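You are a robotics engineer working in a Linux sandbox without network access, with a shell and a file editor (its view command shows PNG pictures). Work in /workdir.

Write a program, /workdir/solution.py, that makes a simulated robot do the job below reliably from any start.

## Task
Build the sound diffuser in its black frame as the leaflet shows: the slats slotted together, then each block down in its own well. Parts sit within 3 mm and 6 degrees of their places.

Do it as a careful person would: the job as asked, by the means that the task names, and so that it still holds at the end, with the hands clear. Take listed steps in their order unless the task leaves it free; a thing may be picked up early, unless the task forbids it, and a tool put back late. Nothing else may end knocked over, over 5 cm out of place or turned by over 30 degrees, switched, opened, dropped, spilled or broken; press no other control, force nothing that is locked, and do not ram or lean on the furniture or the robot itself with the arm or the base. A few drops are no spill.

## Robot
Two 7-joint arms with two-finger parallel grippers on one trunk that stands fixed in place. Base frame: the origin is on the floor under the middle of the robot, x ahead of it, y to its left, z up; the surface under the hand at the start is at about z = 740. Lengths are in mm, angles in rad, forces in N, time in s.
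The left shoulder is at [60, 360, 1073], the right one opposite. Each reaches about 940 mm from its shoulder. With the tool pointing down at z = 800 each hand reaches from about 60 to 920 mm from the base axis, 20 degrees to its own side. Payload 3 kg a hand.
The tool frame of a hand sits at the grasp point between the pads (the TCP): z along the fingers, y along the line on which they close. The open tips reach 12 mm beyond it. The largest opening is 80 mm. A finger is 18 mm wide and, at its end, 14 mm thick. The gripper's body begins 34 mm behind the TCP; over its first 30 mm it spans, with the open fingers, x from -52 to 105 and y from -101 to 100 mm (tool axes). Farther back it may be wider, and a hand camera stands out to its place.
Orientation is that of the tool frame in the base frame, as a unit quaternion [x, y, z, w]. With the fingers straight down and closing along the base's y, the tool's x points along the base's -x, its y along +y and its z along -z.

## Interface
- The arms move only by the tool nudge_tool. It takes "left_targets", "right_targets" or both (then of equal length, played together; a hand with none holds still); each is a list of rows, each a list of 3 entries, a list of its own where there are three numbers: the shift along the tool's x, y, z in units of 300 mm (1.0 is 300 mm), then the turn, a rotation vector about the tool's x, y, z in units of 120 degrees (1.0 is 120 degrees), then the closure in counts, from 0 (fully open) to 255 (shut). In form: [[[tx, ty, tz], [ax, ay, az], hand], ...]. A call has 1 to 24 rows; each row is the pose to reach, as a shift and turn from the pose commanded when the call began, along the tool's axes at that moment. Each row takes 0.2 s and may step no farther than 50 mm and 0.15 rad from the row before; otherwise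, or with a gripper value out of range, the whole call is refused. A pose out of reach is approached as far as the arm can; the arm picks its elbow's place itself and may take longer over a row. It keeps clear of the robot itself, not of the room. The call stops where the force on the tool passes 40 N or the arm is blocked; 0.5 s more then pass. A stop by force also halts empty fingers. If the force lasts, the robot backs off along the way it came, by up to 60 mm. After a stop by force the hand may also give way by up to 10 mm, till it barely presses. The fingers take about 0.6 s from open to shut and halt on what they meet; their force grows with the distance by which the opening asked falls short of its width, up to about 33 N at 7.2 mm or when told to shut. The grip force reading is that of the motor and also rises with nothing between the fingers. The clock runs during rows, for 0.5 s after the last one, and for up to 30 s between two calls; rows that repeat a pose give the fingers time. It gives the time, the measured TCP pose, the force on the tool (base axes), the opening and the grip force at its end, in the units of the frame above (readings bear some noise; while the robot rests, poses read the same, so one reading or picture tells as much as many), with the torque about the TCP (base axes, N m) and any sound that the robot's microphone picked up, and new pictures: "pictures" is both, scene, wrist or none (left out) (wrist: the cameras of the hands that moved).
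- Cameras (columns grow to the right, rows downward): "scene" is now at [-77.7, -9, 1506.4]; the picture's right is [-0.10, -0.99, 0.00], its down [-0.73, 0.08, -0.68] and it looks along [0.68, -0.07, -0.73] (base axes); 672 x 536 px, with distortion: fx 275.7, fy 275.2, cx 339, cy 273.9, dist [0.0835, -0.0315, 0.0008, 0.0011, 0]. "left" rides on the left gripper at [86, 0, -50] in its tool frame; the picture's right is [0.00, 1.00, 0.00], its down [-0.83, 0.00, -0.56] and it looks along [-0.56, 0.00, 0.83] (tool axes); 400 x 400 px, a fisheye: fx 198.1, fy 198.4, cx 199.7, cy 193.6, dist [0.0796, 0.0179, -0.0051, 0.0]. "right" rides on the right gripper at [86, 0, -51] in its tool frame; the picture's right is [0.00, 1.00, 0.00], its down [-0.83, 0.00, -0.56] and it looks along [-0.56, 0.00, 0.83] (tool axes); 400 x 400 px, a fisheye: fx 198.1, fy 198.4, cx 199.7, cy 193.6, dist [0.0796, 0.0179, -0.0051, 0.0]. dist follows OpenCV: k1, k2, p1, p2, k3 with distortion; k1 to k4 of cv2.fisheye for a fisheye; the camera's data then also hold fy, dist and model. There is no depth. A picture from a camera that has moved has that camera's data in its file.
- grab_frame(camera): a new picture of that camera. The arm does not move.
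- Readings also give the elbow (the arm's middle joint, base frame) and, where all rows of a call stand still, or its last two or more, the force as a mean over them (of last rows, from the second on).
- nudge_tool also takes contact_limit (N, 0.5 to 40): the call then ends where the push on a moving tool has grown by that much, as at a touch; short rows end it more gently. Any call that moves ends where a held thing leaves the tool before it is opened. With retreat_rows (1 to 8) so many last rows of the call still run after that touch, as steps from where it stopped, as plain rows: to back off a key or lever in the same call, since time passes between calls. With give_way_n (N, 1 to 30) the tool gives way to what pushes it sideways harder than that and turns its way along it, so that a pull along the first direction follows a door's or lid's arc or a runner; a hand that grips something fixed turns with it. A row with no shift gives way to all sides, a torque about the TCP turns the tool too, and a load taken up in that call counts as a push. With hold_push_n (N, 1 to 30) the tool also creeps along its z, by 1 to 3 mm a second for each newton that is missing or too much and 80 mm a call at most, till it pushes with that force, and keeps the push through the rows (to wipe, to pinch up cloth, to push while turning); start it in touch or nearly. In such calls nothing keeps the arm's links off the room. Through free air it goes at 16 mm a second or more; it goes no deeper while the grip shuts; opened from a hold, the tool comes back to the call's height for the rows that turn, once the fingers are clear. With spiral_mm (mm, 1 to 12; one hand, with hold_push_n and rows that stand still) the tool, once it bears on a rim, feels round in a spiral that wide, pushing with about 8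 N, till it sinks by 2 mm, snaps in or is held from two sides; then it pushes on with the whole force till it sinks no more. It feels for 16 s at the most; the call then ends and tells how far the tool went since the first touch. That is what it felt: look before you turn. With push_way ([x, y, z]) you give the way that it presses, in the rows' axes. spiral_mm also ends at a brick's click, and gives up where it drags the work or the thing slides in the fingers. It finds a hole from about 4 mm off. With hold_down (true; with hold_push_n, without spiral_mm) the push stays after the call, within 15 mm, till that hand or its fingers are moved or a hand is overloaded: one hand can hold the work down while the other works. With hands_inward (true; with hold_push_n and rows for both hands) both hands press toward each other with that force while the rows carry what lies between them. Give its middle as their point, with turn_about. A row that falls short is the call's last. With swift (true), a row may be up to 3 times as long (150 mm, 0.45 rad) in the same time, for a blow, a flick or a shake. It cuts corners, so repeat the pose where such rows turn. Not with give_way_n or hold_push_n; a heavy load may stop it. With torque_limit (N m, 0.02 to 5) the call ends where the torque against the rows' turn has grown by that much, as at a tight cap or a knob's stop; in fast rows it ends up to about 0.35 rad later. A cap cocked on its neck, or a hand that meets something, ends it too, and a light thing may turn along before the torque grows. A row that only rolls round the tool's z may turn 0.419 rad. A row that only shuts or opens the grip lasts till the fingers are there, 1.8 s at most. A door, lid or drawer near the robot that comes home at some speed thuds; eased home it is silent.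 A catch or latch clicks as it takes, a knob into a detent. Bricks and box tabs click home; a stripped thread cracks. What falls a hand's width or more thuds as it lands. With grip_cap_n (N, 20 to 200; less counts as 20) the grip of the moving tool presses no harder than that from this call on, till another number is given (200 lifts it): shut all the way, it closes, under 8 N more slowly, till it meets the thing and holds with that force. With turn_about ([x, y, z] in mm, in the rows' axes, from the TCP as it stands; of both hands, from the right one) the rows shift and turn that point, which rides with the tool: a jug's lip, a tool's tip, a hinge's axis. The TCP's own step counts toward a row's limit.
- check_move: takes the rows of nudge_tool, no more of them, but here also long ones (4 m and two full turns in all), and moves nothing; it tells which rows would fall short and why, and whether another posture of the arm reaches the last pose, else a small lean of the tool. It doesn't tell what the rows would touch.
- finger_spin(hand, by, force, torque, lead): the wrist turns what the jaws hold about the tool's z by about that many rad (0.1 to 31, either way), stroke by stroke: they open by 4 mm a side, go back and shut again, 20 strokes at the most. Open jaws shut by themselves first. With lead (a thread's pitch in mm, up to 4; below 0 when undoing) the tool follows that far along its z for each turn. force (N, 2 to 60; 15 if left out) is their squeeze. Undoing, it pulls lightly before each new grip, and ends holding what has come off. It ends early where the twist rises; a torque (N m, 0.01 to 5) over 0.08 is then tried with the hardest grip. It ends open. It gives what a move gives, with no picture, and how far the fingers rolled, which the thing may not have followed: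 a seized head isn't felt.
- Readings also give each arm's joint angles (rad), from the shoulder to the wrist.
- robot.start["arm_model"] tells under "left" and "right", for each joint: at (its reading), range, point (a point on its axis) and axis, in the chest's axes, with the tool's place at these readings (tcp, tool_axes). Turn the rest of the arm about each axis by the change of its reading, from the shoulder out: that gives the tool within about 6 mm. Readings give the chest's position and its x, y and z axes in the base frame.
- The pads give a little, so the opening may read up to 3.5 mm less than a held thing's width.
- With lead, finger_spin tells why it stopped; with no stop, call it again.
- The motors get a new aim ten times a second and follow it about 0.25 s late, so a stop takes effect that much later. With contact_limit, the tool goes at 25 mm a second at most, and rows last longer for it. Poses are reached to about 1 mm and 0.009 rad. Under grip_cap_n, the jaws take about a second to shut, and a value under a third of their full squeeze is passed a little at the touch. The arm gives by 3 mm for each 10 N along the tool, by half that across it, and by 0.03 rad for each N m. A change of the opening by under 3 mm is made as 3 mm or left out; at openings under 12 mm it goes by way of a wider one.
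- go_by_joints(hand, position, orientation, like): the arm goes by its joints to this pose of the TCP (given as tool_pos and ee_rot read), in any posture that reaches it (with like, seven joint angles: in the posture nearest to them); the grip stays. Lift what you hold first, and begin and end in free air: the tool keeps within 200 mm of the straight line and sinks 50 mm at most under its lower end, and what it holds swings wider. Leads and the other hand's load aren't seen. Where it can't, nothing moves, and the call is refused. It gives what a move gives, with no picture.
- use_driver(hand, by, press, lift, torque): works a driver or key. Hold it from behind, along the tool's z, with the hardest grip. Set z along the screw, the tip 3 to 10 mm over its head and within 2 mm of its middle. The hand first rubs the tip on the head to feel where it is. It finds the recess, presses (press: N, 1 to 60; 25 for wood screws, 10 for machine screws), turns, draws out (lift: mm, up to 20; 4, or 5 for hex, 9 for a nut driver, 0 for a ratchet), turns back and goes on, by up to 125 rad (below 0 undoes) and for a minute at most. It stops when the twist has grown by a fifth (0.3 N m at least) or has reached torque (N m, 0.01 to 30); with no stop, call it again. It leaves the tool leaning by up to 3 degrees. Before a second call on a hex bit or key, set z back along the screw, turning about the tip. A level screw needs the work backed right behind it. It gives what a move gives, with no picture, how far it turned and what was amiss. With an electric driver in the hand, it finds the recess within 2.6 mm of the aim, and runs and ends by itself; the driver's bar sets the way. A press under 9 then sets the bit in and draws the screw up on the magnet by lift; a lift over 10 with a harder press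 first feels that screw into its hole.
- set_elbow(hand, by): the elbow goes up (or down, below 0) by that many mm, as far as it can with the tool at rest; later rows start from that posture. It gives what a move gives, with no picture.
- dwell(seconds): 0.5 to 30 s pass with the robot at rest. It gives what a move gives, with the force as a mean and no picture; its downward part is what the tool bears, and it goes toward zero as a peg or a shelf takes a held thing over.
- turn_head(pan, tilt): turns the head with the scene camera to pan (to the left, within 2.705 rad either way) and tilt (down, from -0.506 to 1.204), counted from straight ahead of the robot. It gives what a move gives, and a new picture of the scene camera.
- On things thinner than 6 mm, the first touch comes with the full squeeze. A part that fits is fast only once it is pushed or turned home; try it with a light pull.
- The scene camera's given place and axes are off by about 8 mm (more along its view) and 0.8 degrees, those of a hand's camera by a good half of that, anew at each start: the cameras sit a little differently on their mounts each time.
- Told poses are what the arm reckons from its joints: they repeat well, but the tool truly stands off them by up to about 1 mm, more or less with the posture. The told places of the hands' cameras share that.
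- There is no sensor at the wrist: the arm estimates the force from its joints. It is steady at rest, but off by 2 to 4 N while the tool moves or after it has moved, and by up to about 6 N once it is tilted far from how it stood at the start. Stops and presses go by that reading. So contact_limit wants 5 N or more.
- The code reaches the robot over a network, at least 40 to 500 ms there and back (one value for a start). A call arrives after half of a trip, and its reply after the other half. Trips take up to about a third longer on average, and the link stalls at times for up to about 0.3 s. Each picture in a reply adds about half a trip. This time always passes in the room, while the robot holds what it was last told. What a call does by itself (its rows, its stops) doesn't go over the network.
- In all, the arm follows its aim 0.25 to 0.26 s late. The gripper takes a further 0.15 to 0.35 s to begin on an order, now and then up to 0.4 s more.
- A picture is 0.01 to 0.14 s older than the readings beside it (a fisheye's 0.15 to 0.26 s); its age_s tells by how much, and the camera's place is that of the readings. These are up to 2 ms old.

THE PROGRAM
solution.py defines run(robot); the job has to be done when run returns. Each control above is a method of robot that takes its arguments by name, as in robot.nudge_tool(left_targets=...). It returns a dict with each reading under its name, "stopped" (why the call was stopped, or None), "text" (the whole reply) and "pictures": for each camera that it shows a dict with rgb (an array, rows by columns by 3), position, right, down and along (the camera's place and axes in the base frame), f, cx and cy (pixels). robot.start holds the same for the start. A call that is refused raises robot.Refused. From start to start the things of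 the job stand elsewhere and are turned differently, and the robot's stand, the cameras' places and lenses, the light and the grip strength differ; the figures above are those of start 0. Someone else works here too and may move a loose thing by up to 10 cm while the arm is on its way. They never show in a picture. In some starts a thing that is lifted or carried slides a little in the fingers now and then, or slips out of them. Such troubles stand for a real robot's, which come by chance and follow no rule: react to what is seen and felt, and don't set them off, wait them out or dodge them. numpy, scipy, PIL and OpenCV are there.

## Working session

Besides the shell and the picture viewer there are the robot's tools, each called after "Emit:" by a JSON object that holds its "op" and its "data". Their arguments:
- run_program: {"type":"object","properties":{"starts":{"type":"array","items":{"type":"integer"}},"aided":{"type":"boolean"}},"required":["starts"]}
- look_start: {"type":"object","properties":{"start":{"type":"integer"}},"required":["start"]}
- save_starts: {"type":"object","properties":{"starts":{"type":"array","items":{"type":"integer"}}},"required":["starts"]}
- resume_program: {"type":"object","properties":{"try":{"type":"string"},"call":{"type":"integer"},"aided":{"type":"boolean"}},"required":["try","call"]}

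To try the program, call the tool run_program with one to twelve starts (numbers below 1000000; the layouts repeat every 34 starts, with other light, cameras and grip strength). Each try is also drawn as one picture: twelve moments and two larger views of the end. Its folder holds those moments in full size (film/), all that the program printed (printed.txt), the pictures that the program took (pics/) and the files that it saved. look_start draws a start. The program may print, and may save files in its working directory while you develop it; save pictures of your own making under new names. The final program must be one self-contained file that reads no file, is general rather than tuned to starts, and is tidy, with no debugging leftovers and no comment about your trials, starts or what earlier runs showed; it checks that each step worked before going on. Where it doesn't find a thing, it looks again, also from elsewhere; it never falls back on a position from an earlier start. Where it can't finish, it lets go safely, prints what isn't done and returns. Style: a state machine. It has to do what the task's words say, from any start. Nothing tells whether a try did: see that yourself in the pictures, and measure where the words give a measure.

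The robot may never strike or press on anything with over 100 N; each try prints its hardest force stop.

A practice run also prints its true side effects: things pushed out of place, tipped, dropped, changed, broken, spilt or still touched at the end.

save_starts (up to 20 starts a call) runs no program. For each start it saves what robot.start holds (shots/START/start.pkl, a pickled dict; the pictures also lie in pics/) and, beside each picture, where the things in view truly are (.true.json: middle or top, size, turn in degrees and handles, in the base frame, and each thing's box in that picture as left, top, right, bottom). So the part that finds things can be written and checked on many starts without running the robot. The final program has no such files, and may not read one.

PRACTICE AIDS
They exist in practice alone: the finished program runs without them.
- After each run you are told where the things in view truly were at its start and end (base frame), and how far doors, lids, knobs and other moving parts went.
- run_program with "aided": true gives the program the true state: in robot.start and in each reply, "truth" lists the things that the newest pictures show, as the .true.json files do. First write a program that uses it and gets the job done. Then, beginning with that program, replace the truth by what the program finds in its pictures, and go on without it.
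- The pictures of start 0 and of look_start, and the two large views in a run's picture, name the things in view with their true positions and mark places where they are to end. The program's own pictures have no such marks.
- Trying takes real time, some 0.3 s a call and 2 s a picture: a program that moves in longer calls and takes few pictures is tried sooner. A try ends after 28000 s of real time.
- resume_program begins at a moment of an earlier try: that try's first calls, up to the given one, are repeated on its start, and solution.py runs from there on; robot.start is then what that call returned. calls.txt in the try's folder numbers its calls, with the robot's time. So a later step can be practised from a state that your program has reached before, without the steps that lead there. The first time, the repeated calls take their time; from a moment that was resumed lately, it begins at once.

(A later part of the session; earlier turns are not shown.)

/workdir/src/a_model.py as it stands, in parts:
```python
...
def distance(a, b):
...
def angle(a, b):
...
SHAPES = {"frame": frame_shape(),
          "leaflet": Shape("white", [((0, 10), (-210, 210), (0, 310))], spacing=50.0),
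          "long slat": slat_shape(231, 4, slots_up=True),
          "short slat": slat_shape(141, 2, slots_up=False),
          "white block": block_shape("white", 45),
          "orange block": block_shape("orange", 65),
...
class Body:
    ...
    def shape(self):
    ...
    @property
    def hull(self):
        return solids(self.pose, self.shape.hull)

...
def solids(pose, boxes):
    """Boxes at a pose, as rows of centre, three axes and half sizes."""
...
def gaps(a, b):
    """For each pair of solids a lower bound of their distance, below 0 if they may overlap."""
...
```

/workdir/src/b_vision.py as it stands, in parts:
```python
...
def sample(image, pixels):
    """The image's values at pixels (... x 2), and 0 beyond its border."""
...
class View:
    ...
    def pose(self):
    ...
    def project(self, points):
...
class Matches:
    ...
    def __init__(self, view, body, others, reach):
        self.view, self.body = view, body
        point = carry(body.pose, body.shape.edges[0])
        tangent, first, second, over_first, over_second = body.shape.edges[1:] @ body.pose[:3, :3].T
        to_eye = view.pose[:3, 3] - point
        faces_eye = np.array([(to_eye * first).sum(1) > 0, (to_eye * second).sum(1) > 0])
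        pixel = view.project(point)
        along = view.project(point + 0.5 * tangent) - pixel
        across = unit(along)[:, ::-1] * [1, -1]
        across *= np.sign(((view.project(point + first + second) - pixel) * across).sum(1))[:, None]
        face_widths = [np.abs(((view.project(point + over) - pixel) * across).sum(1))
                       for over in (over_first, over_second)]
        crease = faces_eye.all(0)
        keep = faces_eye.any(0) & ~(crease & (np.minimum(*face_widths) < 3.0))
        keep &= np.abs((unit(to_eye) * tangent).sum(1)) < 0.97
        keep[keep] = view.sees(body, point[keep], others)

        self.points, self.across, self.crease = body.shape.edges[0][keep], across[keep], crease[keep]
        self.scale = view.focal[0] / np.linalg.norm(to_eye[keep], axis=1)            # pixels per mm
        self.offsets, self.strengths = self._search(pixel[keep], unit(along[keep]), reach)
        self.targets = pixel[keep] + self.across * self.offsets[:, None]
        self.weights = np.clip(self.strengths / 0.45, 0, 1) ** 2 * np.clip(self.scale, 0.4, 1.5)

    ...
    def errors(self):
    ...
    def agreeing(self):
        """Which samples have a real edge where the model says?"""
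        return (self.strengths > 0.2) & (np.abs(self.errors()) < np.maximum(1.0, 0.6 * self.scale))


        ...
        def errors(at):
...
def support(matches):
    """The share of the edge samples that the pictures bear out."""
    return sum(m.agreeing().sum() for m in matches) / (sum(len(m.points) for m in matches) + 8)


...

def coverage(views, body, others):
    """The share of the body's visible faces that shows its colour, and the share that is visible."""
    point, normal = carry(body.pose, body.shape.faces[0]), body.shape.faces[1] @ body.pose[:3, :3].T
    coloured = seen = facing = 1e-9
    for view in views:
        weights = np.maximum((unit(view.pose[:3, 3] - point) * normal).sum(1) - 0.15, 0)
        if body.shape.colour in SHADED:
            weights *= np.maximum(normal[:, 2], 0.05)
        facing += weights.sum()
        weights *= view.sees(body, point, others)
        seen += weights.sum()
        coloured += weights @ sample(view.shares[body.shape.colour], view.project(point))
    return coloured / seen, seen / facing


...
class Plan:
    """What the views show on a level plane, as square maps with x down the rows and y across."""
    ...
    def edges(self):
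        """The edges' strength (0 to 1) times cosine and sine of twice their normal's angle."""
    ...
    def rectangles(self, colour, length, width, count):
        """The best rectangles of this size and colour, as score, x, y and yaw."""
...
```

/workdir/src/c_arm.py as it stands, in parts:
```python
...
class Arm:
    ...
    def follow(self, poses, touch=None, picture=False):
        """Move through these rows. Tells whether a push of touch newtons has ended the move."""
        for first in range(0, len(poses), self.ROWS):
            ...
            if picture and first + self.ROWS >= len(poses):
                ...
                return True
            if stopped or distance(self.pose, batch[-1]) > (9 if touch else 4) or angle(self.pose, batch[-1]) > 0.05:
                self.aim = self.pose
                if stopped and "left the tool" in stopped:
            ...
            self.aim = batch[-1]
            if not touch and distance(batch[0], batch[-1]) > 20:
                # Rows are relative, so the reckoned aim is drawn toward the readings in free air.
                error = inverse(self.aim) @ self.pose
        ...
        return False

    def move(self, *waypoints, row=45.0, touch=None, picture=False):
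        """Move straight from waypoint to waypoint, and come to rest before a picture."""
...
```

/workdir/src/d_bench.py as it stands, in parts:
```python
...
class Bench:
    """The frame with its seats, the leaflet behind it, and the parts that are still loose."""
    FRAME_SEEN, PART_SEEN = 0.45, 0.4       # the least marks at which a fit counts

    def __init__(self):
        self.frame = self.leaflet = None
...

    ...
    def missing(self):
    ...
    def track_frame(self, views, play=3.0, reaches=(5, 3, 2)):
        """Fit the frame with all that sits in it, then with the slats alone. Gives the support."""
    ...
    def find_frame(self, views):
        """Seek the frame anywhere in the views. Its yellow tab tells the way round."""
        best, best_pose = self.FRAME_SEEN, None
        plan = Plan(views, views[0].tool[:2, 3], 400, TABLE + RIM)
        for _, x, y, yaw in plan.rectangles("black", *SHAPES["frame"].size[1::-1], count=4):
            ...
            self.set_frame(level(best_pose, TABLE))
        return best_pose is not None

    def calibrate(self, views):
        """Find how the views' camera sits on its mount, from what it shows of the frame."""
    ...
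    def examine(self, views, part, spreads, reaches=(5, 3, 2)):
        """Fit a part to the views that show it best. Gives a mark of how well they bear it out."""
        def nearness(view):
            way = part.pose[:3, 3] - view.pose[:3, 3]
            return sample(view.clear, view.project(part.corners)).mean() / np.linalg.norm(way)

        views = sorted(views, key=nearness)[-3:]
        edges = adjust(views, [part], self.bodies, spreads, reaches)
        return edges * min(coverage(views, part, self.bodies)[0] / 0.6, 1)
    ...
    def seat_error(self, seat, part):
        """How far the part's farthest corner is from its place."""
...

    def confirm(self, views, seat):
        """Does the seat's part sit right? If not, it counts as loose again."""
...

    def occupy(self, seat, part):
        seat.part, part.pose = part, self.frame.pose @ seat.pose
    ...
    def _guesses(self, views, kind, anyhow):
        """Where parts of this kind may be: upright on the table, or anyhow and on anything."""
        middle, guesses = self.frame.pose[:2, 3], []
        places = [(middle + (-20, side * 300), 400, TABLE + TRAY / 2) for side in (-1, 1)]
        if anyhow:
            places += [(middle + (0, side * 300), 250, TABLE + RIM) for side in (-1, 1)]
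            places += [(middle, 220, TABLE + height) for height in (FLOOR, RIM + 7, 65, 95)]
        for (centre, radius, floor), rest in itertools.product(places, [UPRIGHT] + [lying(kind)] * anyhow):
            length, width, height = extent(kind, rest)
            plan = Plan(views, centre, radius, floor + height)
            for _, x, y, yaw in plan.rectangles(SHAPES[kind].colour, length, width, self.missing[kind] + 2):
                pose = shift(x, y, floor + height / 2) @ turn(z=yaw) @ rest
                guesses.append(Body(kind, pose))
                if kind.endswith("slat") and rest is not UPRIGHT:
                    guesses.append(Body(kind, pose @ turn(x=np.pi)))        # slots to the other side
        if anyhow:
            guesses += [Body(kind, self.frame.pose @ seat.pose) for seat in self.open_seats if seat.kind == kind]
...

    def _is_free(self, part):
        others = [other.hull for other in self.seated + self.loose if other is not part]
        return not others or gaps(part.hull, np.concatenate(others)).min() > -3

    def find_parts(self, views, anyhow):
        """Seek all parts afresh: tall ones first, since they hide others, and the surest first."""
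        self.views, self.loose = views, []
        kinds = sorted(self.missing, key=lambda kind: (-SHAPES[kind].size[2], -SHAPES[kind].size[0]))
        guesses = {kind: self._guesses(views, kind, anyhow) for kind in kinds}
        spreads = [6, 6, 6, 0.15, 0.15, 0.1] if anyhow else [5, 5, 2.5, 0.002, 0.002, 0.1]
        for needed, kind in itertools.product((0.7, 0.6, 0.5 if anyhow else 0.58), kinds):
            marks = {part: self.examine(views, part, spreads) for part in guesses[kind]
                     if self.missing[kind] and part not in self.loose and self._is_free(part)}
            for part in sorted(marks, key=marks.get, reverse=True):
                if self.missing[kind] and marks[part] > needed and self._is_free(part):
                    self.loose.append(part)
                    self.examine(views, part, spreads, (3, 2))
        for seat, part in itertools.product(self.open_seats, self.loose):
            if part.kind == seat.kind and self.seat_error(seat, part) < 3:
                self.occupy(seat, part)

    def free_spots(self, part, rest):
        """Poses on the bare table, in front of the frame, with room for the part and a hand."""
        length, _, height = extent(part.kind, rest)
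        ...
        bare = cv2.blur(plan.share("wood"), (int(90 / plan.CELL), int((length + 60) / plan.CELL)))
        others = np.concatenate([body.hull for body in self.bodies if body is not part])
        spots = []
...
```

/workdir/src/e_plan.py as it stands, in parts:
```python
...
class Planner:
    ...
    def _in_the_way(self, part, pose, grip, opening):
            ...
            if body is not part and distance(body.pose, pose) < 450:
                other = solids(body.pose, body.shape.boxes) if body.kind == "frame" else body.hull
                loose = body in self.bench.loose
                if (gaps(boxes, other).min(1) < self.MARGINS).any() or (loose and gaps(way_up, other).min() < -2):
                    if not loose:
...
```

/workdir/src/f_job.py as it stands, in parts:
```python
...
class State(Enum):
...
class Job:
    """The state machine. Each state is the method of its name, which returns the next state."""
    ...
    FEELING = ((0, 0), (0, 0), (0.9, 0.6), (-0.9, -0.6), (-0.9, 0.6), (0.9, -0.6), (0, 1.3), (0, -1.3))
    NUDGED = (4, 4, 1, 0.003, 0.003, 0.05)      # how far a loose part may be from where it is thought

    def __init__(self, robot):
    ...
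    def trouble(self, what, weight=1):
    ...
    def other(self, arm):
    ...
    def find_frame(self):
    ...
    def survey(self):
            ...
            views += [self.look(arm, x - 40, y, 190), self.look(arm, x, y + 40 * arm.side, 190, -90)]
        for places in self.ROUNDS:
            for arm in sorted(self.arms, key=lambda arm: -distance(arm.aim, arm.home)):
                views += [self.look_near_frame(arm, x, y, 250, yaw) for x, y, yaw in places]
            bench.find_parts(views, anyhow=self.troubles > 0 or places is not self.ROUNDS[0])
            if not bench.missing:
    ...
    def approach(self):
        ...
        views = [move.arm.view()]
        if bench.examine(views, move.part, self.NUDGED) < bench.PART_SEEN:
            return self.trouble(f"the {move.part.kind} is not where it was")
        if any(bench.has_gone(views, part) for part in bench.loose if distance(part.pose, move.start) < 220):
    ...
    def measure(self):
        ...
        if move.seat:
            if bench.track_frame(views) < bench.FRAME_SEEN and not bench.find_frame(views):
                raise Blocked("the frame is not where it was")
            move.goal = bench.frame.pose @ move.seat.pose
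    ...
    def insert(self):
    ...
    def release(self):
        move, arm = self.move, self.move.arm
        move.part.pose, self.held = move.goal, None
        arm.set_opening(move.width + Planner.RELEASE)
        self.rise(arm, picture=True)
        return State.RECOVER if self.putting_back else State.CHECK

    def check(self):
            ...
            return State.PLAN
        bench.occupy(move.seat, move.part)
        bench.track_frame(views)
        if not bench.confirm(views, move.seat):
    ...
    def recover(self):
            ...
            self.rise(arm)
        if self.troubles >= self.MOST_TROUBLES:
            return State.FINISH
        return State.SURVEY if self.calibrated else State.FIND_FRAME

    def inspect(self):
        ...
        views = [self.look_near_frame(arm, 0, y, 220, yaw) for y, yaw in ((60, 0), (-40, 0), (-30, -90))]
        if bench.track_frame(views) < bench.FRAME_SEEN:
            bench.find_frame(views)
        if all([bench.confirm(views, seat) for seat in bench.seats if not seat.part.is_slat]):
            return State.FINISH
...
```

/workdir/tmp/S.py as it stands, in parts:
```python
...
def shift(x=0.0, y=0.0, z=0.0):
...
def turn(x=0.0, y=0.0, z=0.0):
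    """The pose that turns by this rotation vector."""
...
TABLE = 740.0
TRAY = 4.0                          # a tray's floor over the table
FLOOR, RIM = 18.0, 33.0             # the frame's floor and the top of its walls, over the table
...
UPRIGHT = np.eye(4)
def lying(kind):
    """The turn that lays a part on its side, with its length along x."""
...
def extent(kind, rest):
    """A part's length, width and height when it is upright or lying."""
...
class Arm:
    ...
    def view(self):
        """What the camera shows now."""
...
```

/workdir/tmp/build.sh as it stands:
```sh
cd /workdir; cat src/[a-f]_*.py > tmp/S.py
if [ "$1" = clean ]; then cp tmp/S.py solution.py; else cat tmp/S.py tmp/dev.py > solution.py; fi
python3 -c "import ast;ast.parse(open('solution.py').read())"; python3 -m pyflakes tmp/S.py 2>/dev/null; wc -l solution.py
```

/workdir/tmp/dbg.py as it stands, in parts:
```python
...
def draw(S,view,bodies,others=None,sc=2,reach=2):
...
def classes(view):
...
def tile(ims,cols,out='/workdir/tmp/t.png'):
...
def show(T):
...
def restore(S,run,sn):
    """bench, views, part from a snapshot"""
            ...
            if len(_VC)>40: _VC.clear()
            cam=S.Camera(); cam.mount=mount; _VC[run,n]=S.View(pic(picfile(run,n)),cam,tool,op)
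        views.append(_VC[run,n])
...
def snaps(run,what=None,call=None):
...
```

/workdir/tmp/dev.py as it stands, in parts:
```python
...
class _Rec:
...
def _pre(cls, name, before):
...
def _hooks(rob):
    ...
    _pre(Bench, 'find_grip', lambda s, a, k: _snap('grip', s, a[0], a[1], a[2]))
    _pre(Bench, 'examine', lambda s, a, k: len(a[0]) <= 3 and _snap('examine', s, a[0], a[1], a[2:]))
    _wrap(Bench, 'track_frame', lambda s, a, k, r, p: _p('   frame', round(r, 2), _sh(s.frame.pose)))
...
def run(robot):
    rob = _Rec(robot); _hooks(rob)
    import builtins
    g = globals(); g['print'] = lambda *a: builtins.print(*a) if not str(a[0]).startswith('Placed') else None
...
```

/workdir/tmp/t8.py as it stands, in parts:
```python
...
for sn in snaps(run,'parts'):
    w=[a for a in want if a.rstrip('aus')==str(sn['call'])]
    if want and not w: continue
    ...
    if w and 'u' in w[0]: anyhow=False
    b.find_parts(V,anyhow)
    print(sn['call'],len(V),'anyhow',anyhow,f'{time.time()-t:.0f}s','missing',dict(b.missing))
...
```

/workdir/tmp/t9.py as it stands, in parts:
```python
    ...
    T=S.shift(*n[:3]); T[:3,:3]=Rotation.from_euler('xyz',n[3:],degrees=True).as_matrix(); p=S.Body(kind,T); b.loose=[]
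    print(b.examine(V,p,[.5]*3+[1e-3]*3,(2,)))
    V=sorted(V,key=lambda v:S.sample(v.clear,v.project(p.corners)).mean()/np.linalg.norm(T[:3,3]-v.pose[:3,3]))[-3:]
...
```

```bash
cd /workdir && python3 - <<'E'
def sub(p,*pairs):
    s=open(p).read()
    for a,b in zip(pairs[::2],pairs[1::2]):
        assert s.count(a)==1,(p,a,s.count(a)); s=s.replace(a,b)
    open(p,'w').write(s)
open('tmp/ed.py','w').write('''def sub(p,*pairs):
    p='/workdir/'+p; s=open(p).read()
    for a,b in zip(pairs[::2],pairs[1::2]):
        assert s.count(a)==1,(p,a,s.count(a)); s=s.replace(a,b)
    open(p,'w').write(s)
''')
sub('src/a_model.py','''    def hull(self):
        return solids(self.pose, self.shape.hull)''','''    def solids(self):
        return solids(self.pose, self.shape.boxes)''')
sub('src/b_vision.py','''        self.points, self.across, self.crease = body.shape.edges[0][keep], across[keep], crease[keep]
''','''        self.points, self.across, self.crease = body.shape.edges[0][keep], across[keep], crease[keep]
        self.crosswise = body.shape.edges[1][keep, 0] == 0
''','''        """Which samples have a real edge where the model says?"""
        return (self.strengths > 0.2) & (np.abs(self.errors()) < np.maximum(1.0, 0.6 * self.scale))''',
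'''        """Which samples have a real edge where the model says? The table's grain is none for a slat."""
        faintest = 0.32 if self.body.is_slat else 0.2
        return (self.strengths > faintest) & (np.abs(self.errors()) < np.maximum(1.0, 0.6 * self.scale))''',
'''    """The share of the edge samples that the pictures bear out."""
    return sum(m.agreeing().sum() for m in matches) / (sum(len(m.points) for m in matches) + 8)''',
'''    """The share of the edge samples that the pictures bear out. Lengthwise edges alone are not enough."""
    agreeing = np.concatenate([m.agreeing() for m in matches])
    crosswise = agreeing[np.concatenate([m.crosswise for m in matches])]
    return min(agreeing.sum() / (len(agreeing) + 8), (crosswise.sum() + 8) / (len(crosswise) + 8))''')
sub('src/c_arm.py','''            if stopped or distance(self.pose, batch[-1]) > (9 if touch else 4) or angle(self.pose, batch[-1]) > 0.05:
''','''            free = not touch and distance(batch[0], batch[-1]) > 20
            if stopped or distance(self.pose, batch[-1]) > (4 if free else 10) or angle(self.pose, batch[-1]) > 0.06:
''','''            if not touch and distance(batch[0], batch[-1]) > 20:
''','''            if free:
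''')
sub('src/e_plan.py','''                other = solids(body.pose, body.shape.boxes) if body.kind == "frame" else body.hull
                loose = body in self.bench.loose
''','''                other, loose = body.solids, body in self.bench.loose
''')
s=open('src/d_bench.py').read()
a=s.index('    def confirm(self'); b=s.index('    def occupy(')
s=s[:a]+'''    def confirm(self, views, seat, least=0.3):
        """Do the views show a part in this seat, and no better out of it? The seat is marked so."""
        part = seat.part or Body(seat.kind, None)
        self.occupy(seat, part)
        inside = self.examine(views, part, [0.5, 0.5, 0.2, 0.002, 0.002, 0.005], (3, 2))
        outside = self.examine(views, part, [1, 1, 4, 0.02, 0.02, 0.02])
        sits = inside > least and (inside > 0.9 * outside or self.seat_error(seat, part) < 3)
        self.occupy(seat, part)
        seat.part = part if sits else None
        return sits

'''+s[b:]
a=s.index('    def _is_free('); b=s.index('    def free_spots(')
s=s[:a]+'''    def _is_free(self, part):
        return gaps(part.solids, np.concatenate([other.solids for other in self.bodies if other is not part])).min() > -3

    def find_parts(self, views, anyhow, least):
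        """Keep the parts that are still there, and seek the others: tall ones first, and the surest first."""
        self.views = views
        self.loose = [part for part in self.loose if self.examine(views, part, self.NUDGED) > 0.6]
        for seat in self.open_seats:
            if self.missing[seat.kind]:
                self.confirm(views, seat, least=0.6)
        kinds = sorted(self.missing, key=lambda kind: (-SHAPES[kind].size[2], -SHAPES[kind].size[0]))
        guesses = {kind: self._guesses(views, kind, anyhow) for kind in kinds}
        spreads = [6, 6, 6, 0.15, 0.15, 0.1] if anyhow else [5, 5, 2.5, 0.002, 0.002, 0.1]
        for needed, kind in itertools.product((0.75, 0.65, least), kinds):
            marks = {part: self.examine(views, part, spreads) for part in guesses[kind]
                     if self.missing[kind] and part not in self.loose}
            for part in sorted(marks, key=marks.get, reverse=True):
                if self.missing[kind] and marks[part] > needed and self._is_free(part):
                    self.loose.append(part)
                    self.examine(views, part, spreads, (3, 2))
            guesses[kind] = [part for part in marks if marks[part] > 0.25 and self._is_free(part)]

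'''+s[b:]
open('src/d_bench.py','w').write(s)
sub('src/d_bench.py','''    FRAME_SEEN, PART_SEEN = 0.45, 0.4       # the least marks at which a fit counts
''','''    FRAME_SEEN, PART_SEEN = 0.45, 0.4           # the least marks at which a fit counts
    NUDGED = (4, 4, 1, 0.003, 0.003, 0.05)      # how far a loose part may be from where it is thought
''','self.missing[kind] + 2):','self.missing[kind] + 3):',
'np.concatenate([body.hull for body','np.concatenate([body.solids for body')
sub('src/f_job.py','''    NUDGED = (4, 4, 1, 0.003, 0.003, 0.05)      # how far a loose part may be from where it is thought
''','','if bench.examine(views, move.part, self.NUDGED) < bench.PART_SEEN:\n            return self.trouble(f"the {move.part.kind} is not where it was")','if bench.examine(views, move.part, bench.NUDGED) < bench.PART_SEEN:\n            return self.trouble(f"the {move.part.kind} is not where it was")',
'self.NUDGED','bench.NUDGED',
'''        for places in self.ROUNDS:
''','''        for places, least in zip(self.ROUNDS, (0.6, 0.5)):
''','bench.find_parts(views, anyhow=self.troubles > 0 or places is not self.ROUNDS[0])','bench.find_parts(views, self.troubles > 0 or places is not self.ROUNDS[0], least)',
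'''        move.part.pose, self.held = move.goal, None
''','''        move.part.pose, self.held = move.goal, None
        if move.seat:
            self.bench.occupy(move.seat, move.part)
''','''        bench.occupy(move.seat, move.part)
        bench.track_frame(views)''','''        bench.track_frame(views)''',
'''        if self.troubles >= self.MOST_TROUBLES:
            return State.FINISH
        return State.SURVEY if''','''        self.bench.loose = [part for part in self.bench.loose if not self.move or part is not self.move.part]
        if self.troubles >= self.MOST_TROUBLES:
            return State.FINISH
        return State.SURVEY if''')
sub('tmp/dev.py',"    rob = _Rec(robot); _hooks(rob)\n","    rob = _Rec(robot); _hooks(rob); Job.MOST_TROUBLES = 9\n",
"_pre(Bench, 'examine', lambda s, a, k: len(a[0]) <= 3 and","_pre(Bench, 'examine', lambda s, a, k: len(a[0]) <= 3 and")
sub('tmp/t8.py','b.find_parts(V,anyhow)','b.loose=[p for p in b.loose if not (w and "f" in w[0])]; b.find_parts(V,anyhow,.6 if len(V)<10 else .5)',"rstrip('aus')","rstrip('ausf')")
E
sh tmp/build.sh; python3 tmp/t8.py runs/010_start2 19f 85af 232af 625af 771af | grep -v "  brown\|  green\|  orange"; python3 tmp/t8.py runs/010_start7 21f 104af 193af | grep -v "  brown\|  green\|  orange"
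```

```text
1609 solution.py
19 6 anyhow False 10s missing {}
   white block [ 462.26 -166.39  761.1 ] [-0.01  0.   70.02] 0.89
   white block [ 612.56 -328.89  764.16] [-0.01 -0.02  0.47] 0.87
   white block [ 682.56 -328.87  763.84] [ 0.   -0.01  0.48] 0.79
   long slat [732.61 303.73 758.36] [ 0.01  0.   90.42] 0.85
   long slat [768.4  303.78 758.13] [-0.04  0.01 90.22] 0.77
   short slat [696.7  303.82 757.85] [ 0.01 -0.01 90.28] 0.86
   short slat [660.76 303.89 757.13] [-0.01 -0.01 90.24] 0.83
   short slat [625.04 303.92 757.53] [-0.    0.   90.23] 0.77
   short slat [588.94 303.5  756.52] [ 0.02 -0.01 90.18] 0.81
   white block [ 466.52 -241.02  760.72] [-0.01  0.    0.51] 0.75
85 8 anyhow True 38s missing {'short slat': 1}
   white block [ 462.49 -166.97  761.9 ] [-0.11  0.18 69.17] 0.87
   white block [ 612.67 -328.88  764.27] [-0.52 -1.07  0.47] 0.86
   white block [ 682.43 -328.24  764.87] [ 0.77 -0.98  0.31] 0.82
   white block [ 466.82 -241.52  761.6 ] [-0.59  0.16  0.83] 0.73
   short slat [625.49 305.98 753.13] [-0.64  0.42 90.13] 0.6
   short slat [697.87 303.6  754.39] [ 0.69  0.15 90.22] 0.62
232 8 anyhow True 37s missing {}
   white block [ 462.54 -166.06  760.25] [-0.35  0.12 69.17] 0.89
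   white block [ 612.82 -328.56  764.64] [ 0.06 -0.79  0.28] 0.88
   white block [ 682.71 -327.98  764.84] [ 1.11 -1.23  0.76] 0.83
   white block [ 466.71 -240.98  760.16] [-0.2   0.27  0.82] 0.83
   short slat [698.25 303.76 752.86] [-5.6  -0.97 90.3 ] 0.75
   short slat [660.5  303.93 756.6 ] [-0.24 -0.2  90.3 ] 0.77
   short slat [624.5  304.26 756.64] [ 0.15  0.44 89.74] 0.68
   short slat [661.13  75.52 770.58] [-0.25  0.15 -0.1 ] 0.68
625 8 anyhow True 36s missing {}
   white block [ 612.86 -328.76  763.98] [-0.42 -1.26  0.48] 0.87
   white block [ 462.66 -166.04  760.12] [-0.83 -0.61 69.98] 0.8
   white block [ 682.81 -328.3   764.49] [ 0.6  -1.53  0.55] 0.82
   short slat [696.89 303.56 758.47] [-5.86 -0.29 90.08] 0.81
   short slat [659.57 304.27 759.1 ] [ 0.47 -0.03 90.21] 0.83
   white block [ 466.77 -240.97  759.95] [ 0.24 -0.11  1.  ] 0.74
   short slat [662.1   76.23 772.26] [-0.65 -0.71  0.64] 0.6
   short slat [431.34 301.4  744.96] [99.34  0.2   0.63] 0.65
771 8 anyhow True 38s missing {}
   white block [ 612.68 -328.6   764.21] [-0.78 -0.62 -0.19] 0.88
   white block [ 682.64 -328.28  764.52] [ 0.35 -0.57  0.55] 0.88
   white block [ 462.5  -166.19  760.75] [-0.84  0.03 69.33] 0.86
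   white block [ 466.95 -240.99  760.7 ] [ 0.05 -0.3   0.27] 0.8
   short slat [696.08 304.   756.75] [-5.38 -0.71 90.23] 0.83
   short slat [432.3  301.75 741.01] [73.62 -2.55  0.29] 0.76
   short slat [661.4   75.12 771.35] [-0.56 -0.86  0.53] 0.66
21 6 anyhow False 12s missing {}
   white block [ 605.57 -475.22  764.16] [-0.01 -0.02  0.22] 0.87
   white block [ 675.46 -475.04  764.08] [-0.   -0.    0.18] 0.87
   white block [ 538.92 -304.71  759.66] [-0.   0.  60.4] 0.8
   long slat [733.74 153.46 757.92] [-0.01  0.02 90.29] 0.82
   long slat [768.9  153.83 759.42] [-0.03  0.   90.31] 0.73
   short slat [697.82 153.65 757.87] [ 0.02 -0.   90.3 ] 0.85
   short slat [662.02 153.68 757.14] [-0.   -0.   90.25] 0.82
   short slat [590.06 153.32 756.73] [ 0.03 -0.   90.18] 0.73
   short slat [626.06 153.35 757.15] [-0.02  0.01 90.2 ] 0.74
   white block [ 440.42 -339.49  759.6 ] [-0.01  0.01  8.41] 0.66
104 8 anyhow True 41s missing {}
   white block [ 605.07 -475.7   763.93] [-1.49 -0.25 -0.24] 0.86
   white block [ 674.87 -475.44  764.4 ] [-1.    0.72 -0.62] 0.87
   white block [ 538.58 -305.39  760.56] [-0.75  0.47 59.9 ] 0.83
   short slat [663.01 153.27 756.64] [-0.22 -0.12 90.26] 0.81
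   white block [ 440.22 -339.78  758.12] [-1.12  1.37  8.32] 0.71
   short slat [698.9  153.23 756.4 ] [ 0.2  -0.14 90.29] 0.61
193 8 anyhow True 39s missing {'white block': 1}
   white block [ 605.16 -475.36  764.14] [-0.87 -0.4  -0.  ] 0.87
   white block [ 675.1  -475.18  763.84] [-0.03  0.28  0.28] 0.84
   white block [ 538.56 -304.98  760.77] [ 0.36 -0.19 59.95] 0.79
   short slat [698.59 153.2  757.48] [ 0.18  0.05 90.17] 0.7
   short slat [481.28 159.04 752.21] [ 7.72 -0.41  0.04] 0.64
```

```bash
cd /workdir && python3 - <<'E'
import sys; sys.path.insert(0,'tmp')
from ed import sub
sub('src/b_vision.py','''def coverage(views, body, others):''','''def nearest(views, body, count=3):
    """The views that show the body best."""
    def nearness(view):
        return sample(view.clear, view.project(body.corners)).mean() / distance(body.pose, view.pose)

    return sorted(views, key=nearness)[-count:]


def coverage(views, body, others):''')
sub('src/d_bench.py','''        def nearness(view):
            way = part.pose[:3, 3] - view.pose[:3, 3]
            return sample(view.clear, view.project(part.corners)).mean() / np.linalg.norm(way)

        views = sorted(views, key=nearness)[-3:]
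''','''        views = nearest(views, part)
''',
'''        best, best_pose = self.FRAME_SEEN, None
''','''        best, best_pose = self.FRAME_SEEN, self.frame and self.frame.pose
''','''        return best_pose is not None

''','''        return best > self.FRAME_SEEN

    def locate_frame(self, views):
        """Find the frame where it was, or else anywhere."""
        views = nearest(views, self.frame)
        return self.track_frame(views) > self.FRAME_SEEN or self.find_frame(views)

''',
'''        spreads = [6, 6, 6, 0.15, 0.15, 0.1] if anyhow else [5, 5, 2.5, 0.002, 0.002, 0.1]
        for needed, kind in itertools.product((0.75, 0.65, least), kinds):
            marks = {part: self.examine(views, part, spreads) for part in guesses[kind]
                     if self.missing[kind] and part not in self.loose}
            for part in sorted(marks, key=marks.get, reverse=True):
                if self.missing[kind] and marks[part] > needed and self._is_free(part):
                    self.loose.append(part)
                    self.examine(views, part, spreads, (3, 2))
            guesses[kind] = [part for part in marks if marks[part] > 0.25 and self._is_free(part)]
''','''        for needed, kind in itertools.product((0.75, 0.65, least), kinds):
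            marks = {part: self._settle(views, part, anyhow) for part in guesses[kind] if self.missing[kind]}
            for part in sorted(marks, key=marks.get, reverse=True):
                if self.missing[kind] and marks[part] > needed and self._is_free(part):
                    self.loose.append(part)
            guesses[kind] = [part for part in marks
                             if part not in self.loose and marks[part] > 0.25 and self._is_free(part)]
        for seat, part in itertools.product(self.open_seats, self.loose):
            if part.kind == seat.kind and self.seat_error(seat, part) < 3:
                self.occupy(seat, part)
''','''    def _is_free(self, part):
''','''    def _settle(self, views, part, may_lean):
        """Fit a guess as level, and as leaning if that is plainly better. Gives its mark."""
        guess = part.pose
        mark = self.examine(views, part, [5, 5, 2.5, 0.002, 0.002, 0.1], (5, 3, 2, 2))
        if may_lean and mark < 0.75:
            as_level, part.pose = part.pose, guess
            leaning = self.examine(views, part, [6, 6, 6, 0.15, 0.15, 0.1], (7, 5, 3, 2, 2)) - 0.05
            part.pose, mark = (part.pose, leaning) if leaning > mark else (as_level, mark)
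        return mark

    def _is_free(self, part):
''','''        if anyhow:
            guesses += [Body(kind, self.frame.pose @ seat.pose) for seat in self.open_seats if seat.kind == kind]
''','''        if anyhow:
            guesses += [Body(kind, self.frame.pose @ seat.pose) for seat in self.open_seats if seat.kind == kind]
''','''            places += [(middle + (0, side * 300), 250, TABLE + RIM) for side in (-1, 1)]
''','''            places += [(middle + (0, side * 300), 250, TABLE + height) for side in (-1, 1) for height in (12, RIM)]
''')
sub('src/f_job.py','''            if bench.track_frame(views) < bench.FRAME_SEEN and not bench.find_frame(views):
''','''            if not bench.locate_frame(views):
''','''        if bench.track_frame(views) < bench.FRAME_SEEN:
            bench.find_frame(views)
''','''        bench.locate_frame(views)
''','''            bench.find_parts(views, self''','''            bench.locate_frame(views)
            bench.find_parts(views, self''')
sub('tmp/t8.py','b.loose=[p for p in b.loose if not (w and "f" in w[0])];','b.loose=[p for p in b.loose if not (w and "f" in w[0]) and not (w and "k" in w[0] and p.is_slat)]; b.locate_frame(V);',"rstrip('ausf')","rstrip('ausfk')")
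E
sh tmp/build.sh; python3 tmp/t8.py runs/010_start2 85af 232af 625af 771af | grep -v "  brown\|  green\|  orange\|  white" & python3 tmp/t8.py runs/010_start7 104af 193af 370af | grep -v "  brown\|  green\|  orange" > tmp/o2.txt; wait; cat tmp/o2.txt
```

```text
1629 solution.py
85 8 anyhow True 64s missing {'short slat': 1}
   short slat [625.43 304.82 753.14] [-0.03  0.01 90.16] 0.6
   short slat [697.92 303.59 754.41] [ 0.04  0.   90.27] 0.61
232 8 anyhow True 65s missing {}
   short slat [660.49 303.96 756.52] [-0.01 -0.   90.25] 0.77
   short slat [696.34 303.97 757.12] [ 0.01 -0.   90.26] 0.75
   short slat [661.39  76.21 771.49] [-0.39 -1.08  0.88] 0.7
   short slat [624.51 304.24 756.68] [ 0.    0.01 89.75] 0.69
625 8 anyhow True 68s missing {}
   short slat [659.66 304.13 758.94] [ 0.01 -0.   90.21] 0.85
   short slat [695.42 304.27 758.86] [-0.   -0.   90.13] 0.82
   short slat [431.5  301.19 746.57] [90.    0.    0.94] 0.67
771 8 anyhow True 66s missing {}
   short slat [694.41 304.34 758.28] [ 0.01  0.   90.24] 0.79
   short slat [432.01 301.66 742.57] [77.49 -3.24  0.43] 0.75
   short slat [661.3   75.7  772.09] [-0.49 -1.26  0.84] 0.66
104 8 anyhow True 58s missing {}
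   white block [ 538.61 -305.16  760.64] [-0.    0.   59.71] 0.86
   white block [ 675.06 -475.15  764.52] [-0.    0.   -0.01] 0.88
   white block [ 605.04 -475.17  764.96] [-0.   -0.   -0.36] 0.83
   short slat [662.97 153.33 756.63] [ 0.   -0.   90.24] 0.81
   white block [ 439.96 -340.12  761.48] [-0.    0.    8.41] 0.7
   short slat [701.62 152.6  749.31] [-6.73  4.98 89.4 ] 0.66
193 8 anyhow True 59s missing {}
   white block [ 605.01 -474.97  765.21] [-0.   -0.01 -0.3 ] 0.87
   white block [ 675.15 -475.14  763.96] [0.  0.  0.3] 0.85
   white block [ 538.54 -305.08  760.92] [-0.    0.   59.86] 0.79
   white block [ 439.83 -339.91  761.56] [-0.    0.    8.65] 0.72
   short slat [698.61 153.2  757.47] [ 0.01  0.   90.17] 0.69
   short slat [481.31 158.92 752.51] [ 6.58 -0.55  0.03] 0.66
370 8 anyhow True 66s missing {}
   white block [ 605.12 -475.12  764.16] [-0.01 -0.01 -0.18] 0.85
   white block [ 538.65 -305.06  760.54] [-0.    0.   59.84] 0.85
   white block [ 674.74 -474.84  765.88] [-0.   -0.   -0.41] 0.84
   white block [ 439.87 -339.88  760.83] [-0.    0.    8.69] 0.69
   short slat [479.73 118.61 753.99] [-0.02  0.   -0.19] 0.74
   short slat [698.73 153.69 756.41] [ 0.02  0.   90.25] 0.66
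```

```bash
cd /workdir && sed -i 's/print(b.examine(V,p,\[.5\]\*3+\[1e-3\]\*3,(2,)))/print(b.examine(V,p,[.01]*3+[1e-5]*3,(2,)),[(v.tag,v.tool[:3,3].round()) for v in S.nearest(V,p)])/' tmp/t9.py; rm -f tmp/t.png; python3 tmp/t9.py runs/010_start2 "85,short slat,660.8,303.9,757.6,0,0,90.2" "771,short slat,432,302,742.5,90,0,.5" "85,short slat,625,303.9,757.6,0,0,90.2"
```

```text
Traceback (most recent call last):
  File "/workdir/tmp/t9.py", line 11, in <module>
    print(b.examine(V,p,[.01]*3+[1e-5]*3,(2,)),[(v.tag,v.tool[:3,3].round()) for v in S.nearest(V,p)])
                                                 ^^^^^
AttributeError: 'View' object has no attribute 'tag'
```

View /workdir/tmp/t.png

```text
The path /workdir/tmp/t.png does not exist. Please provide a valid path.
```

```bash
cd /workdir && sed -i 's/_VC\[run,n\]=S.View(pic(picfile(run,n)),cam,tool,op)/_VC[run,n]=S.View(pic(picfile(run,n)),cam,tool,op); _VC[run,n].tag=(n,h)/' tmp/dbg.py; python3 tmp/t9.py runs/010_start2 "85,short slat,660.8,303.9,757.6,0,0,90.2" "771,short slat,432,302,742.5,90,0,.5" "85,short slat,625,303.9,757.6,0,0,90.2"
```

```text
0.875 [((77, 'left'), array([622.,  78., 930.])), ((80, 'left'), array([640., 349., 990.])), ((81, 'left'), array([750., 259., 990.]))]
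0.5869565217391305 [((763, 'right'), array([ 456., -369.,  929.])), ((770, 'left'), array([640., 350., 989.])), ((769, 'left'), array([460., 269., 990.]))]
0.6261398176291794 [((77, 'left'), array([622.,  78., 930.])), ((80, 'left'), array([640., 349., 990.])), ((81, 'left'), array([750., 259., 990.]))]
```

View /workdir/tmp/t.png

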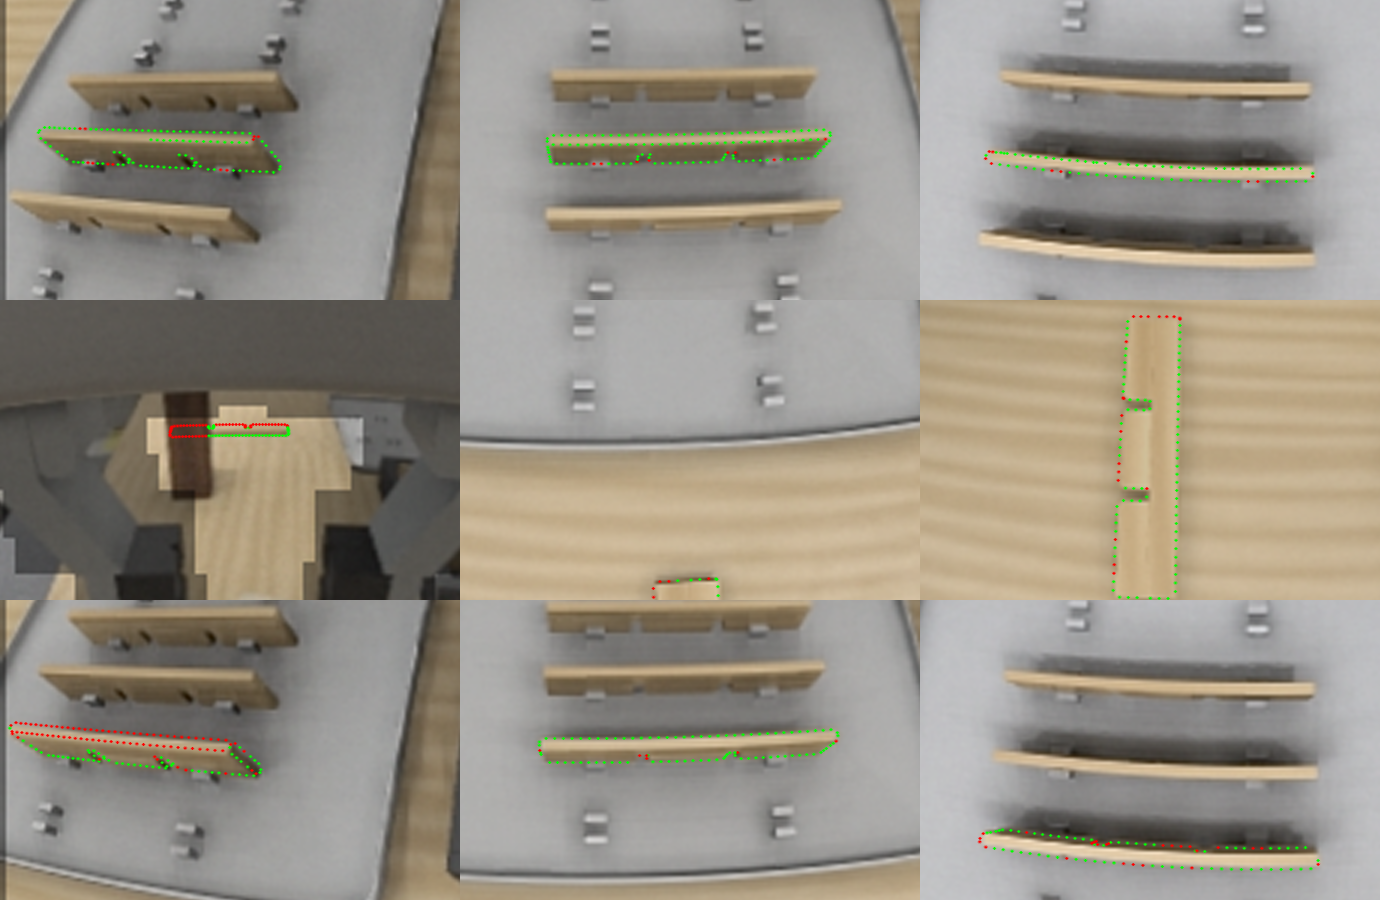

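```bash
cd /workdir && python3 - <<'E'
import sys; sys.path.insert(0,'tmp')
from ed import sub
sub('src/b_vision.py','''def nearest(views, body, count=3):
    """The views that show the body best."""
    def nearness(view):
        return sample(view.clear, view.project(body.corners)).mean() / distance(body.pose, view.pose)

    return sorted(views, key=nearness)[-count:]
''','''def nearest(views, body):
    """Up to three views that show the body best."""
    nearness = [sample(view.clear, view.project(body.corners)).mean() / distance(body.pose, view.pose)
                for view in views]
    return [views[i] for i in np.argsort(nearness)[::-1][:3] if nearness[i] >= 0.55 * max(nearness)]
''')
sub('src/d_bench.py','''        places = [(middle + (-20, side * 300), 400, TABLE + TRAY / 2) for side in (-1, 1)]
        if anyhow:
            places += [(middle + (0, side * 300), 250, TABLE + height) for side in (-1, 1) for height in (12, RIM)]
            places += [(middle, 220, TABLE + height) for height in (FLOOR, RIM + 7, 65, 95)]
        for (centre, radius, floor), rest in itertools.product(places, [UPRIGHT] + [lying(kind)] * anyhow):
            length, width, height = extent(kind, rest)
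            plan = Plan(views, centre, radius, floor + height)
            for _, x, y, yaw in plan.rectangles(SHAPES[kind].colour, length, width, self.missing[kind] + 3):
                pose = shift(x, y, floor + height / 2) @ turn(z=yaw) @ rest
                guesses.append(Body(kind, pose))
                if kind.endswith("slat") and rest is not UPRIGHT:
                    guesses.append(Body(kind, pose @ turn(x=np.pi)))        # slots to the other side
''','''        places = [(middle + (-20, side * 300), 400, (0, TRAY)) for side in (-1, 1)]
        if anyhow:
            places += [(middle + (0, side * 300), 250, floors) for side in (-1, 1) for floors in ((10,), (RIM,))]
            places += [(middle, 220, floors) for floors in ((FLOOR,), (RIM,), (46,), (63,), (83,), (103,))]
        for (centre, radius, floors), rest in itertools.product(places, [UPRIGHT] + [lying(kind)] * anyhow):
            length, width, height = extent(kind, rest)
            plan = Plan(views, centre, radius, TABLE + np.mean(floors) + height)
            found = plan.rectangles(SHAPES[kind].colour, length, width, self.missing[kind] + 3)
            flips = (0, np.pi) if kind.endswith("slat") and rest is not UPRIGHT else (0,)   # the slots' side
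            guesses += [Body(kind, shift(x, y, TABLE + floor + height / 2) @ turn(z=yaw) @ rest @ turn(x=flip))
                        for _, x, y, yaw in found for floor in floors for flip in flips]
''','''        mark = self.examine(views, part, [5, 5, 2.5, 0.002, 0.002, 0.1], (5, 3, 2, 2))
''','''        self.examine(views, part, [5, 5, 0.1, 0.001, 0.001, 0.1], (5, 3))
        mark = self.examine(views, part, [2, 2, 1, 0.002, 0.002, 0.02], (2, 2))
''')
E
sh tmp/build.sh; python3 tmp/t8.py runs/010_start2 19f 85ak 232ak 625ak 771ak | grep -v "  brown\|  green\|  orange\|  white" & python3 tmp/t8.py runs/010_start7 21f 104ak 193ak 370ak | grep -v "  brown\|  green\|  orange" > tmp/o2.txt; wait; cat tmp/o2.txt
```

```text
1628 solution.py
19 6 anyhow False 13s missing {}
   long slat [732.65 303.72 758.24] [ 0.01  0.   90.42] 0.86
   long slat [769.53 303.85 755.25] [-0.02  0.01 90.23] 0.79
   short slat [696.69 303.82 757.9 ] [ 0.01 -0.01 90.28] 0.86
   short slat [660.96 303.79 756.19] [ 0.01 -0.   90.24] 0.83
   short slat [588.99 303.51 756.17] [ 0.01  0.   90.21] 0.85
   short slat [625.15 303.79 756.56] [ 0.   -0.   90.28] 0.83
85 8 anyhow True 36s missing {}
   short slat [625.4  304.74 753.69] [-0.04 -0.01 90.08] 0.6
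   short slat [661.76 303.36 753.95] [-0.01 -0.01 90.24] 0.61
   short slat [697.93 303.6  754.36] [ 0.05  0.   90.27] 0.61
232 8 anyhow True 38s missing {}
   short slat [697.63 303.48 758.03] [-5.8   0.29 90.12] 0.82
   short slat [660.64 303.92 755.73] [ 0.   -0.   90.27] 0.8
   short slat [624.53 304.17 756.4 ] [ 0.01  0.01 89.78] 0.69
   short slat [661.28  75.86 771.04] [-0.38 -0.49  0.43] 0.66
625 8 anyhow True 37s missing {}
   short slat [660.2  303.41 756.95] [ 0.   -0.01 90.22] 0.89
   short slat [695.48 304.2  758.69] [-0.01 -0.   90.13] 0.8
   short slat [432.36 301.67 741.54] [90.    0.    0.72] 0.69
771 8 anyhow True 36s missing {}
   short slat [696.14 303.73 757.43] [-6.19 -0.44 90.19] 0.84
   short slat [431.64 301.27 746.28] [90.    0.    0.78] 0.76
   short slat [432.24 301.61 739.91] [-91.08  -0.59   0.7 ] 0.8
21 6 anyhow False 13s missing {'white block': 1}
   white block [ 605.62 -475.11  765.32] [-0.01 -0.01  0.23] 0.9
   white block [ 675.04 -474.92  765.43] [ 0.   -0.   -0.31] 0.86
   white block [ 538.68 -305.57  761.38] [ 0.   -0.   61.06] 0.81
   long slat [733.71 153.4  757.98] [-0.01  0.01 90.29] 0.83
   long slat [770.59 153.55 755.42] [-0.01 -0.   90.22] 0.78
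   short slat [697.84 153.66 757.93] [ 0.01 -0.   90.32] 0.86
   short slat [662.27 153.62 756.16] [-0.    0.   90.24] 0.82
   short slat [626.02 153.37 757.37] [-0.    0.   90.17] 0.76
   short slat [590.06 153.32 756.61] [ 0.02  0.   90.17] 0.73
104 8 anyhow True 31s missing {}
   white block [ 605.05 -475.31  763.98] [-0.01 -0.02 -0.3 ] 0.83
   white block [ 675.12 -475.16  764.34] [-0.01  0.01 -0.02] 0.88
   white block [ 538.65 -305.16  760.3 ] [-0.01  0.   59.9 ] 0.85
   white block [ 440.39 -339.74  759.74] [-0.01  0.    8.36] 0.69
   short slat [663.15 153.24 755.8 ] [ 0.01 -0.   90.23] 0.81
   short slat [698.86 153.35 756.53] [ 0.15  0.21 90.18] 0.64
193 8 anyhow True 32s missing {}
   white block [ 605.09 -475.5   764.08] [-1.42 -0.15  0.07] 0.85
   white block [ 538.52 -305.11  760.72] [-0.72  0.15 59.95] 0.77
   white block [ 675.04 -475.42  763.77] [-1.11  0.45 -0.26] 0.83
   white block [ 440.13 -339.28  758.29] [-0.2   1.45  8.84] 0.72
   short slat [481.31 159.11 752.2 ] [7.25 1.94 0.35] 0.91
   short slat [698.56 153.22 757.65] [ 0.01  0.   90.17] 0.72
370 8 anyhow True 39s missing {}
   white block [ 605.19 -475.37  764.03] [-1.03 -0.35 -0.02] 0.86
   white block [ 674.87 -475.17  764.36] [-0.54  0.41 -0.4 ] 0.86
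   white block [ 538.61 -305.19  760.39] [-0.44  0.34 59.93] 0.83
   short slat [480.73 118.61 753.99] [-0.01 -0.   -0.23] 0.9
   short slat [476.5  118.84 786.94] [-0.   -0.   -0.28] 0.67
   white block [ 440.24 -340.13  758.9 ] [-1.39  0.5   8.49] 0.71
```

```bash
cd /workdir && cat > tmp/t11.py <<'E'
import sys; sys.path.insert(0,'/workdir/tmp')
from dbg import *
import S
run,call,kind=sys.argv[1:4]; near=np.array(list(map(float,sys.argv[4:6]))); anyhow=len(sys.argv)>6
sn=[s for s in snaps(run,'parts') if s['call']>=int(call)][0]; b,V,_=restore(S,run,sn); b.loose=[p for p in b.loose if p.kind!=kind]
print(show(b.frame.pose),b.track_frame(S.nearest(V,b.frame)),show(b.frame.pose))
for g in b._guesses(V,kind,anyhow):
    if np.linalg.norm(g.pose[:2,3]-near)<20:
        a=show(g.pose); m=b._settle(V,g,False); print(a,'->',show(g.pose),round(m,2),len(S.nearest(V,g)))
E
python3 tmp/t11.py runs/010_start2 85 "short slat" 661 304;  python3 tmp/t11.py runs/010_start2 771 "short slat" 661 76 1; python3 tmp/t11.py runs/010_start7 21 "white block" 440 -340
```

```text
[659.4    9.09 739.85] [-0.03 -0.04  0.26] 0.7849829351535836 [658.85   9.36 740.1 ] [-0.04  0.03  0.25]
[661.25 302.96 754.  ] [ 0.  0. 90.] -> [661.77 303.35 753.89] [ 0.   -0.   90.24] 0.6 3
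[661.25 302.96 758.  ] [ 0.  0. 90.] -> [661.42 303.45 755.39] [-0.01 -0.   90.16] 0.62 3
[660.12   9.48 739.42] [-0.22 -0.13 -0.22] 0.6972789115646258 [659.46   9.87 741.18] [-0.02  0.07  0.04]
[661.06  69.87 764.  ] [0. 0. 0.] -> [661.33  69.88 764.09] [-0.   0.  -0.2] 0.64 3
[660.94  88.98 787.  ] [0.   0.   2.05] -> [659.7   86.33 786.86] [-0.   -0.   -0.07] 0.39 3
[661.06  77.07 772.  ] [0. 0. 0.] -> [661.01  75.58 771.78] [ 0.   -0.   -0.11] 0.65 3
[657.46  88.39 787.  ] [  0.     0.   177.95] -> [655.75  86.37 786.91] [  0.    -0.   179.86] 0.39 3
[659.45  77.38 773.16] [-0.02  0.07  0.04] -> [661.34  76.15 772.61] [-0.02  0.06 -0.16] 0.63 3
[ 659.89 -140.03  740.  ] [0.   0.   0.11] 0.7463917525773196 [ 659.75 -140.79  740.37] [-0.    0.01  0.15]
[ 439.41 -340.28  762.5 ] [0.   0.   8.18] -> [ 439.92 -339.93  762.31] [-0.  0.  9.] 0.57 1
[ 439.41 -340.28  766.5 ] [0.   0.   8.18] -> [ 438.93 -340.6   766.37] [-0.    0.   10.26] 0.5 1
```

```bash
cd /workdir && cat > tmp/t9.py <<'E'
# draw poses in the best views of a snapshot: t9.py run what:call,kind,x,y,z,rx,ry,rz ...
import sys; sys.path.insert(0,'/workdir/tmp')
from dbg import *
import S
from scipy.spatial.transform import Rotation
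ims=[]
for spec in sys.argv[1:]:
    run,what,call,*n=spec.split(','); run=glob.glob('runs/'+run+'*')[0]
    b,V,p=restore(S,run,[s for s in snaps(run,what) if s['call']>=int(call)][0])
    if n:
        kind=n[0]; n=list(map(float,n[1:])); T=S.shift(*n[:3]); T[:3,:3]=Rotation.from_euler('xyz',n[3:],degrees=True).as_matrix(); p=S.Body(kind,T); b.loose=[q for q in b.loose if S.distance(q.pose,T)>20]
    else: b.examine(V,p,b.NUDGED)
    print(spec,round(b.examine(V,p,[.01]*3+[1e-5]*3,(2,)),2),np.round(S.coverage(S.nearest(V,p),p,b.bodies),2))
    for v in S.nearest(V,p)[:2]:
        c=(1600-4*v.project(p.pose[:3,3])).astype(int); c=np.clip(c,175,1425)
        for im in (draw(S,v,[p],b.bodies,sc=4),cv2.resize(classes(v),None,fx=4,fy=4)): ims.append(im[c[1]-175:c[1]+175,c[0]-175:c[0]+175])
tile(ims,4)
E
rm -f tmp/t.png; python3 tmp/t9.py "010_start7,parts,21,white block,439.92,-339.93,761,0,0,9" "010_start27,examine,171" "010_start27,examine,188" "010_start27,examine,360"; grep -A17 INSPECT runs/010_start27/log.txt | head -5
```

```text
010_start7,parts,21,white block,439.92,-339.93,761,0,0,9 0.58 [0.95 1.  ]
010_start27,examine,171 0.69 [0.94 1.  ]
010_start27,examine,188 0.65 [0.94 1.  ]
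010_start27,examine,360 0.46 [0.93 0.18]
#357 t796 INSPECT
   joints left [-33.1, 326.1, 1384.1]
   frame 0.73 [ 708.5 -140.4  738.3][ 0.  -0.   0.3]
   examine white block 0.41 moved [-0.1 -0.  -0.5][-0.  0. -0.]
   examine white block 0.67 moved [-1.  -0.1 -0.5][-0.1 -0.5  0.1]
```

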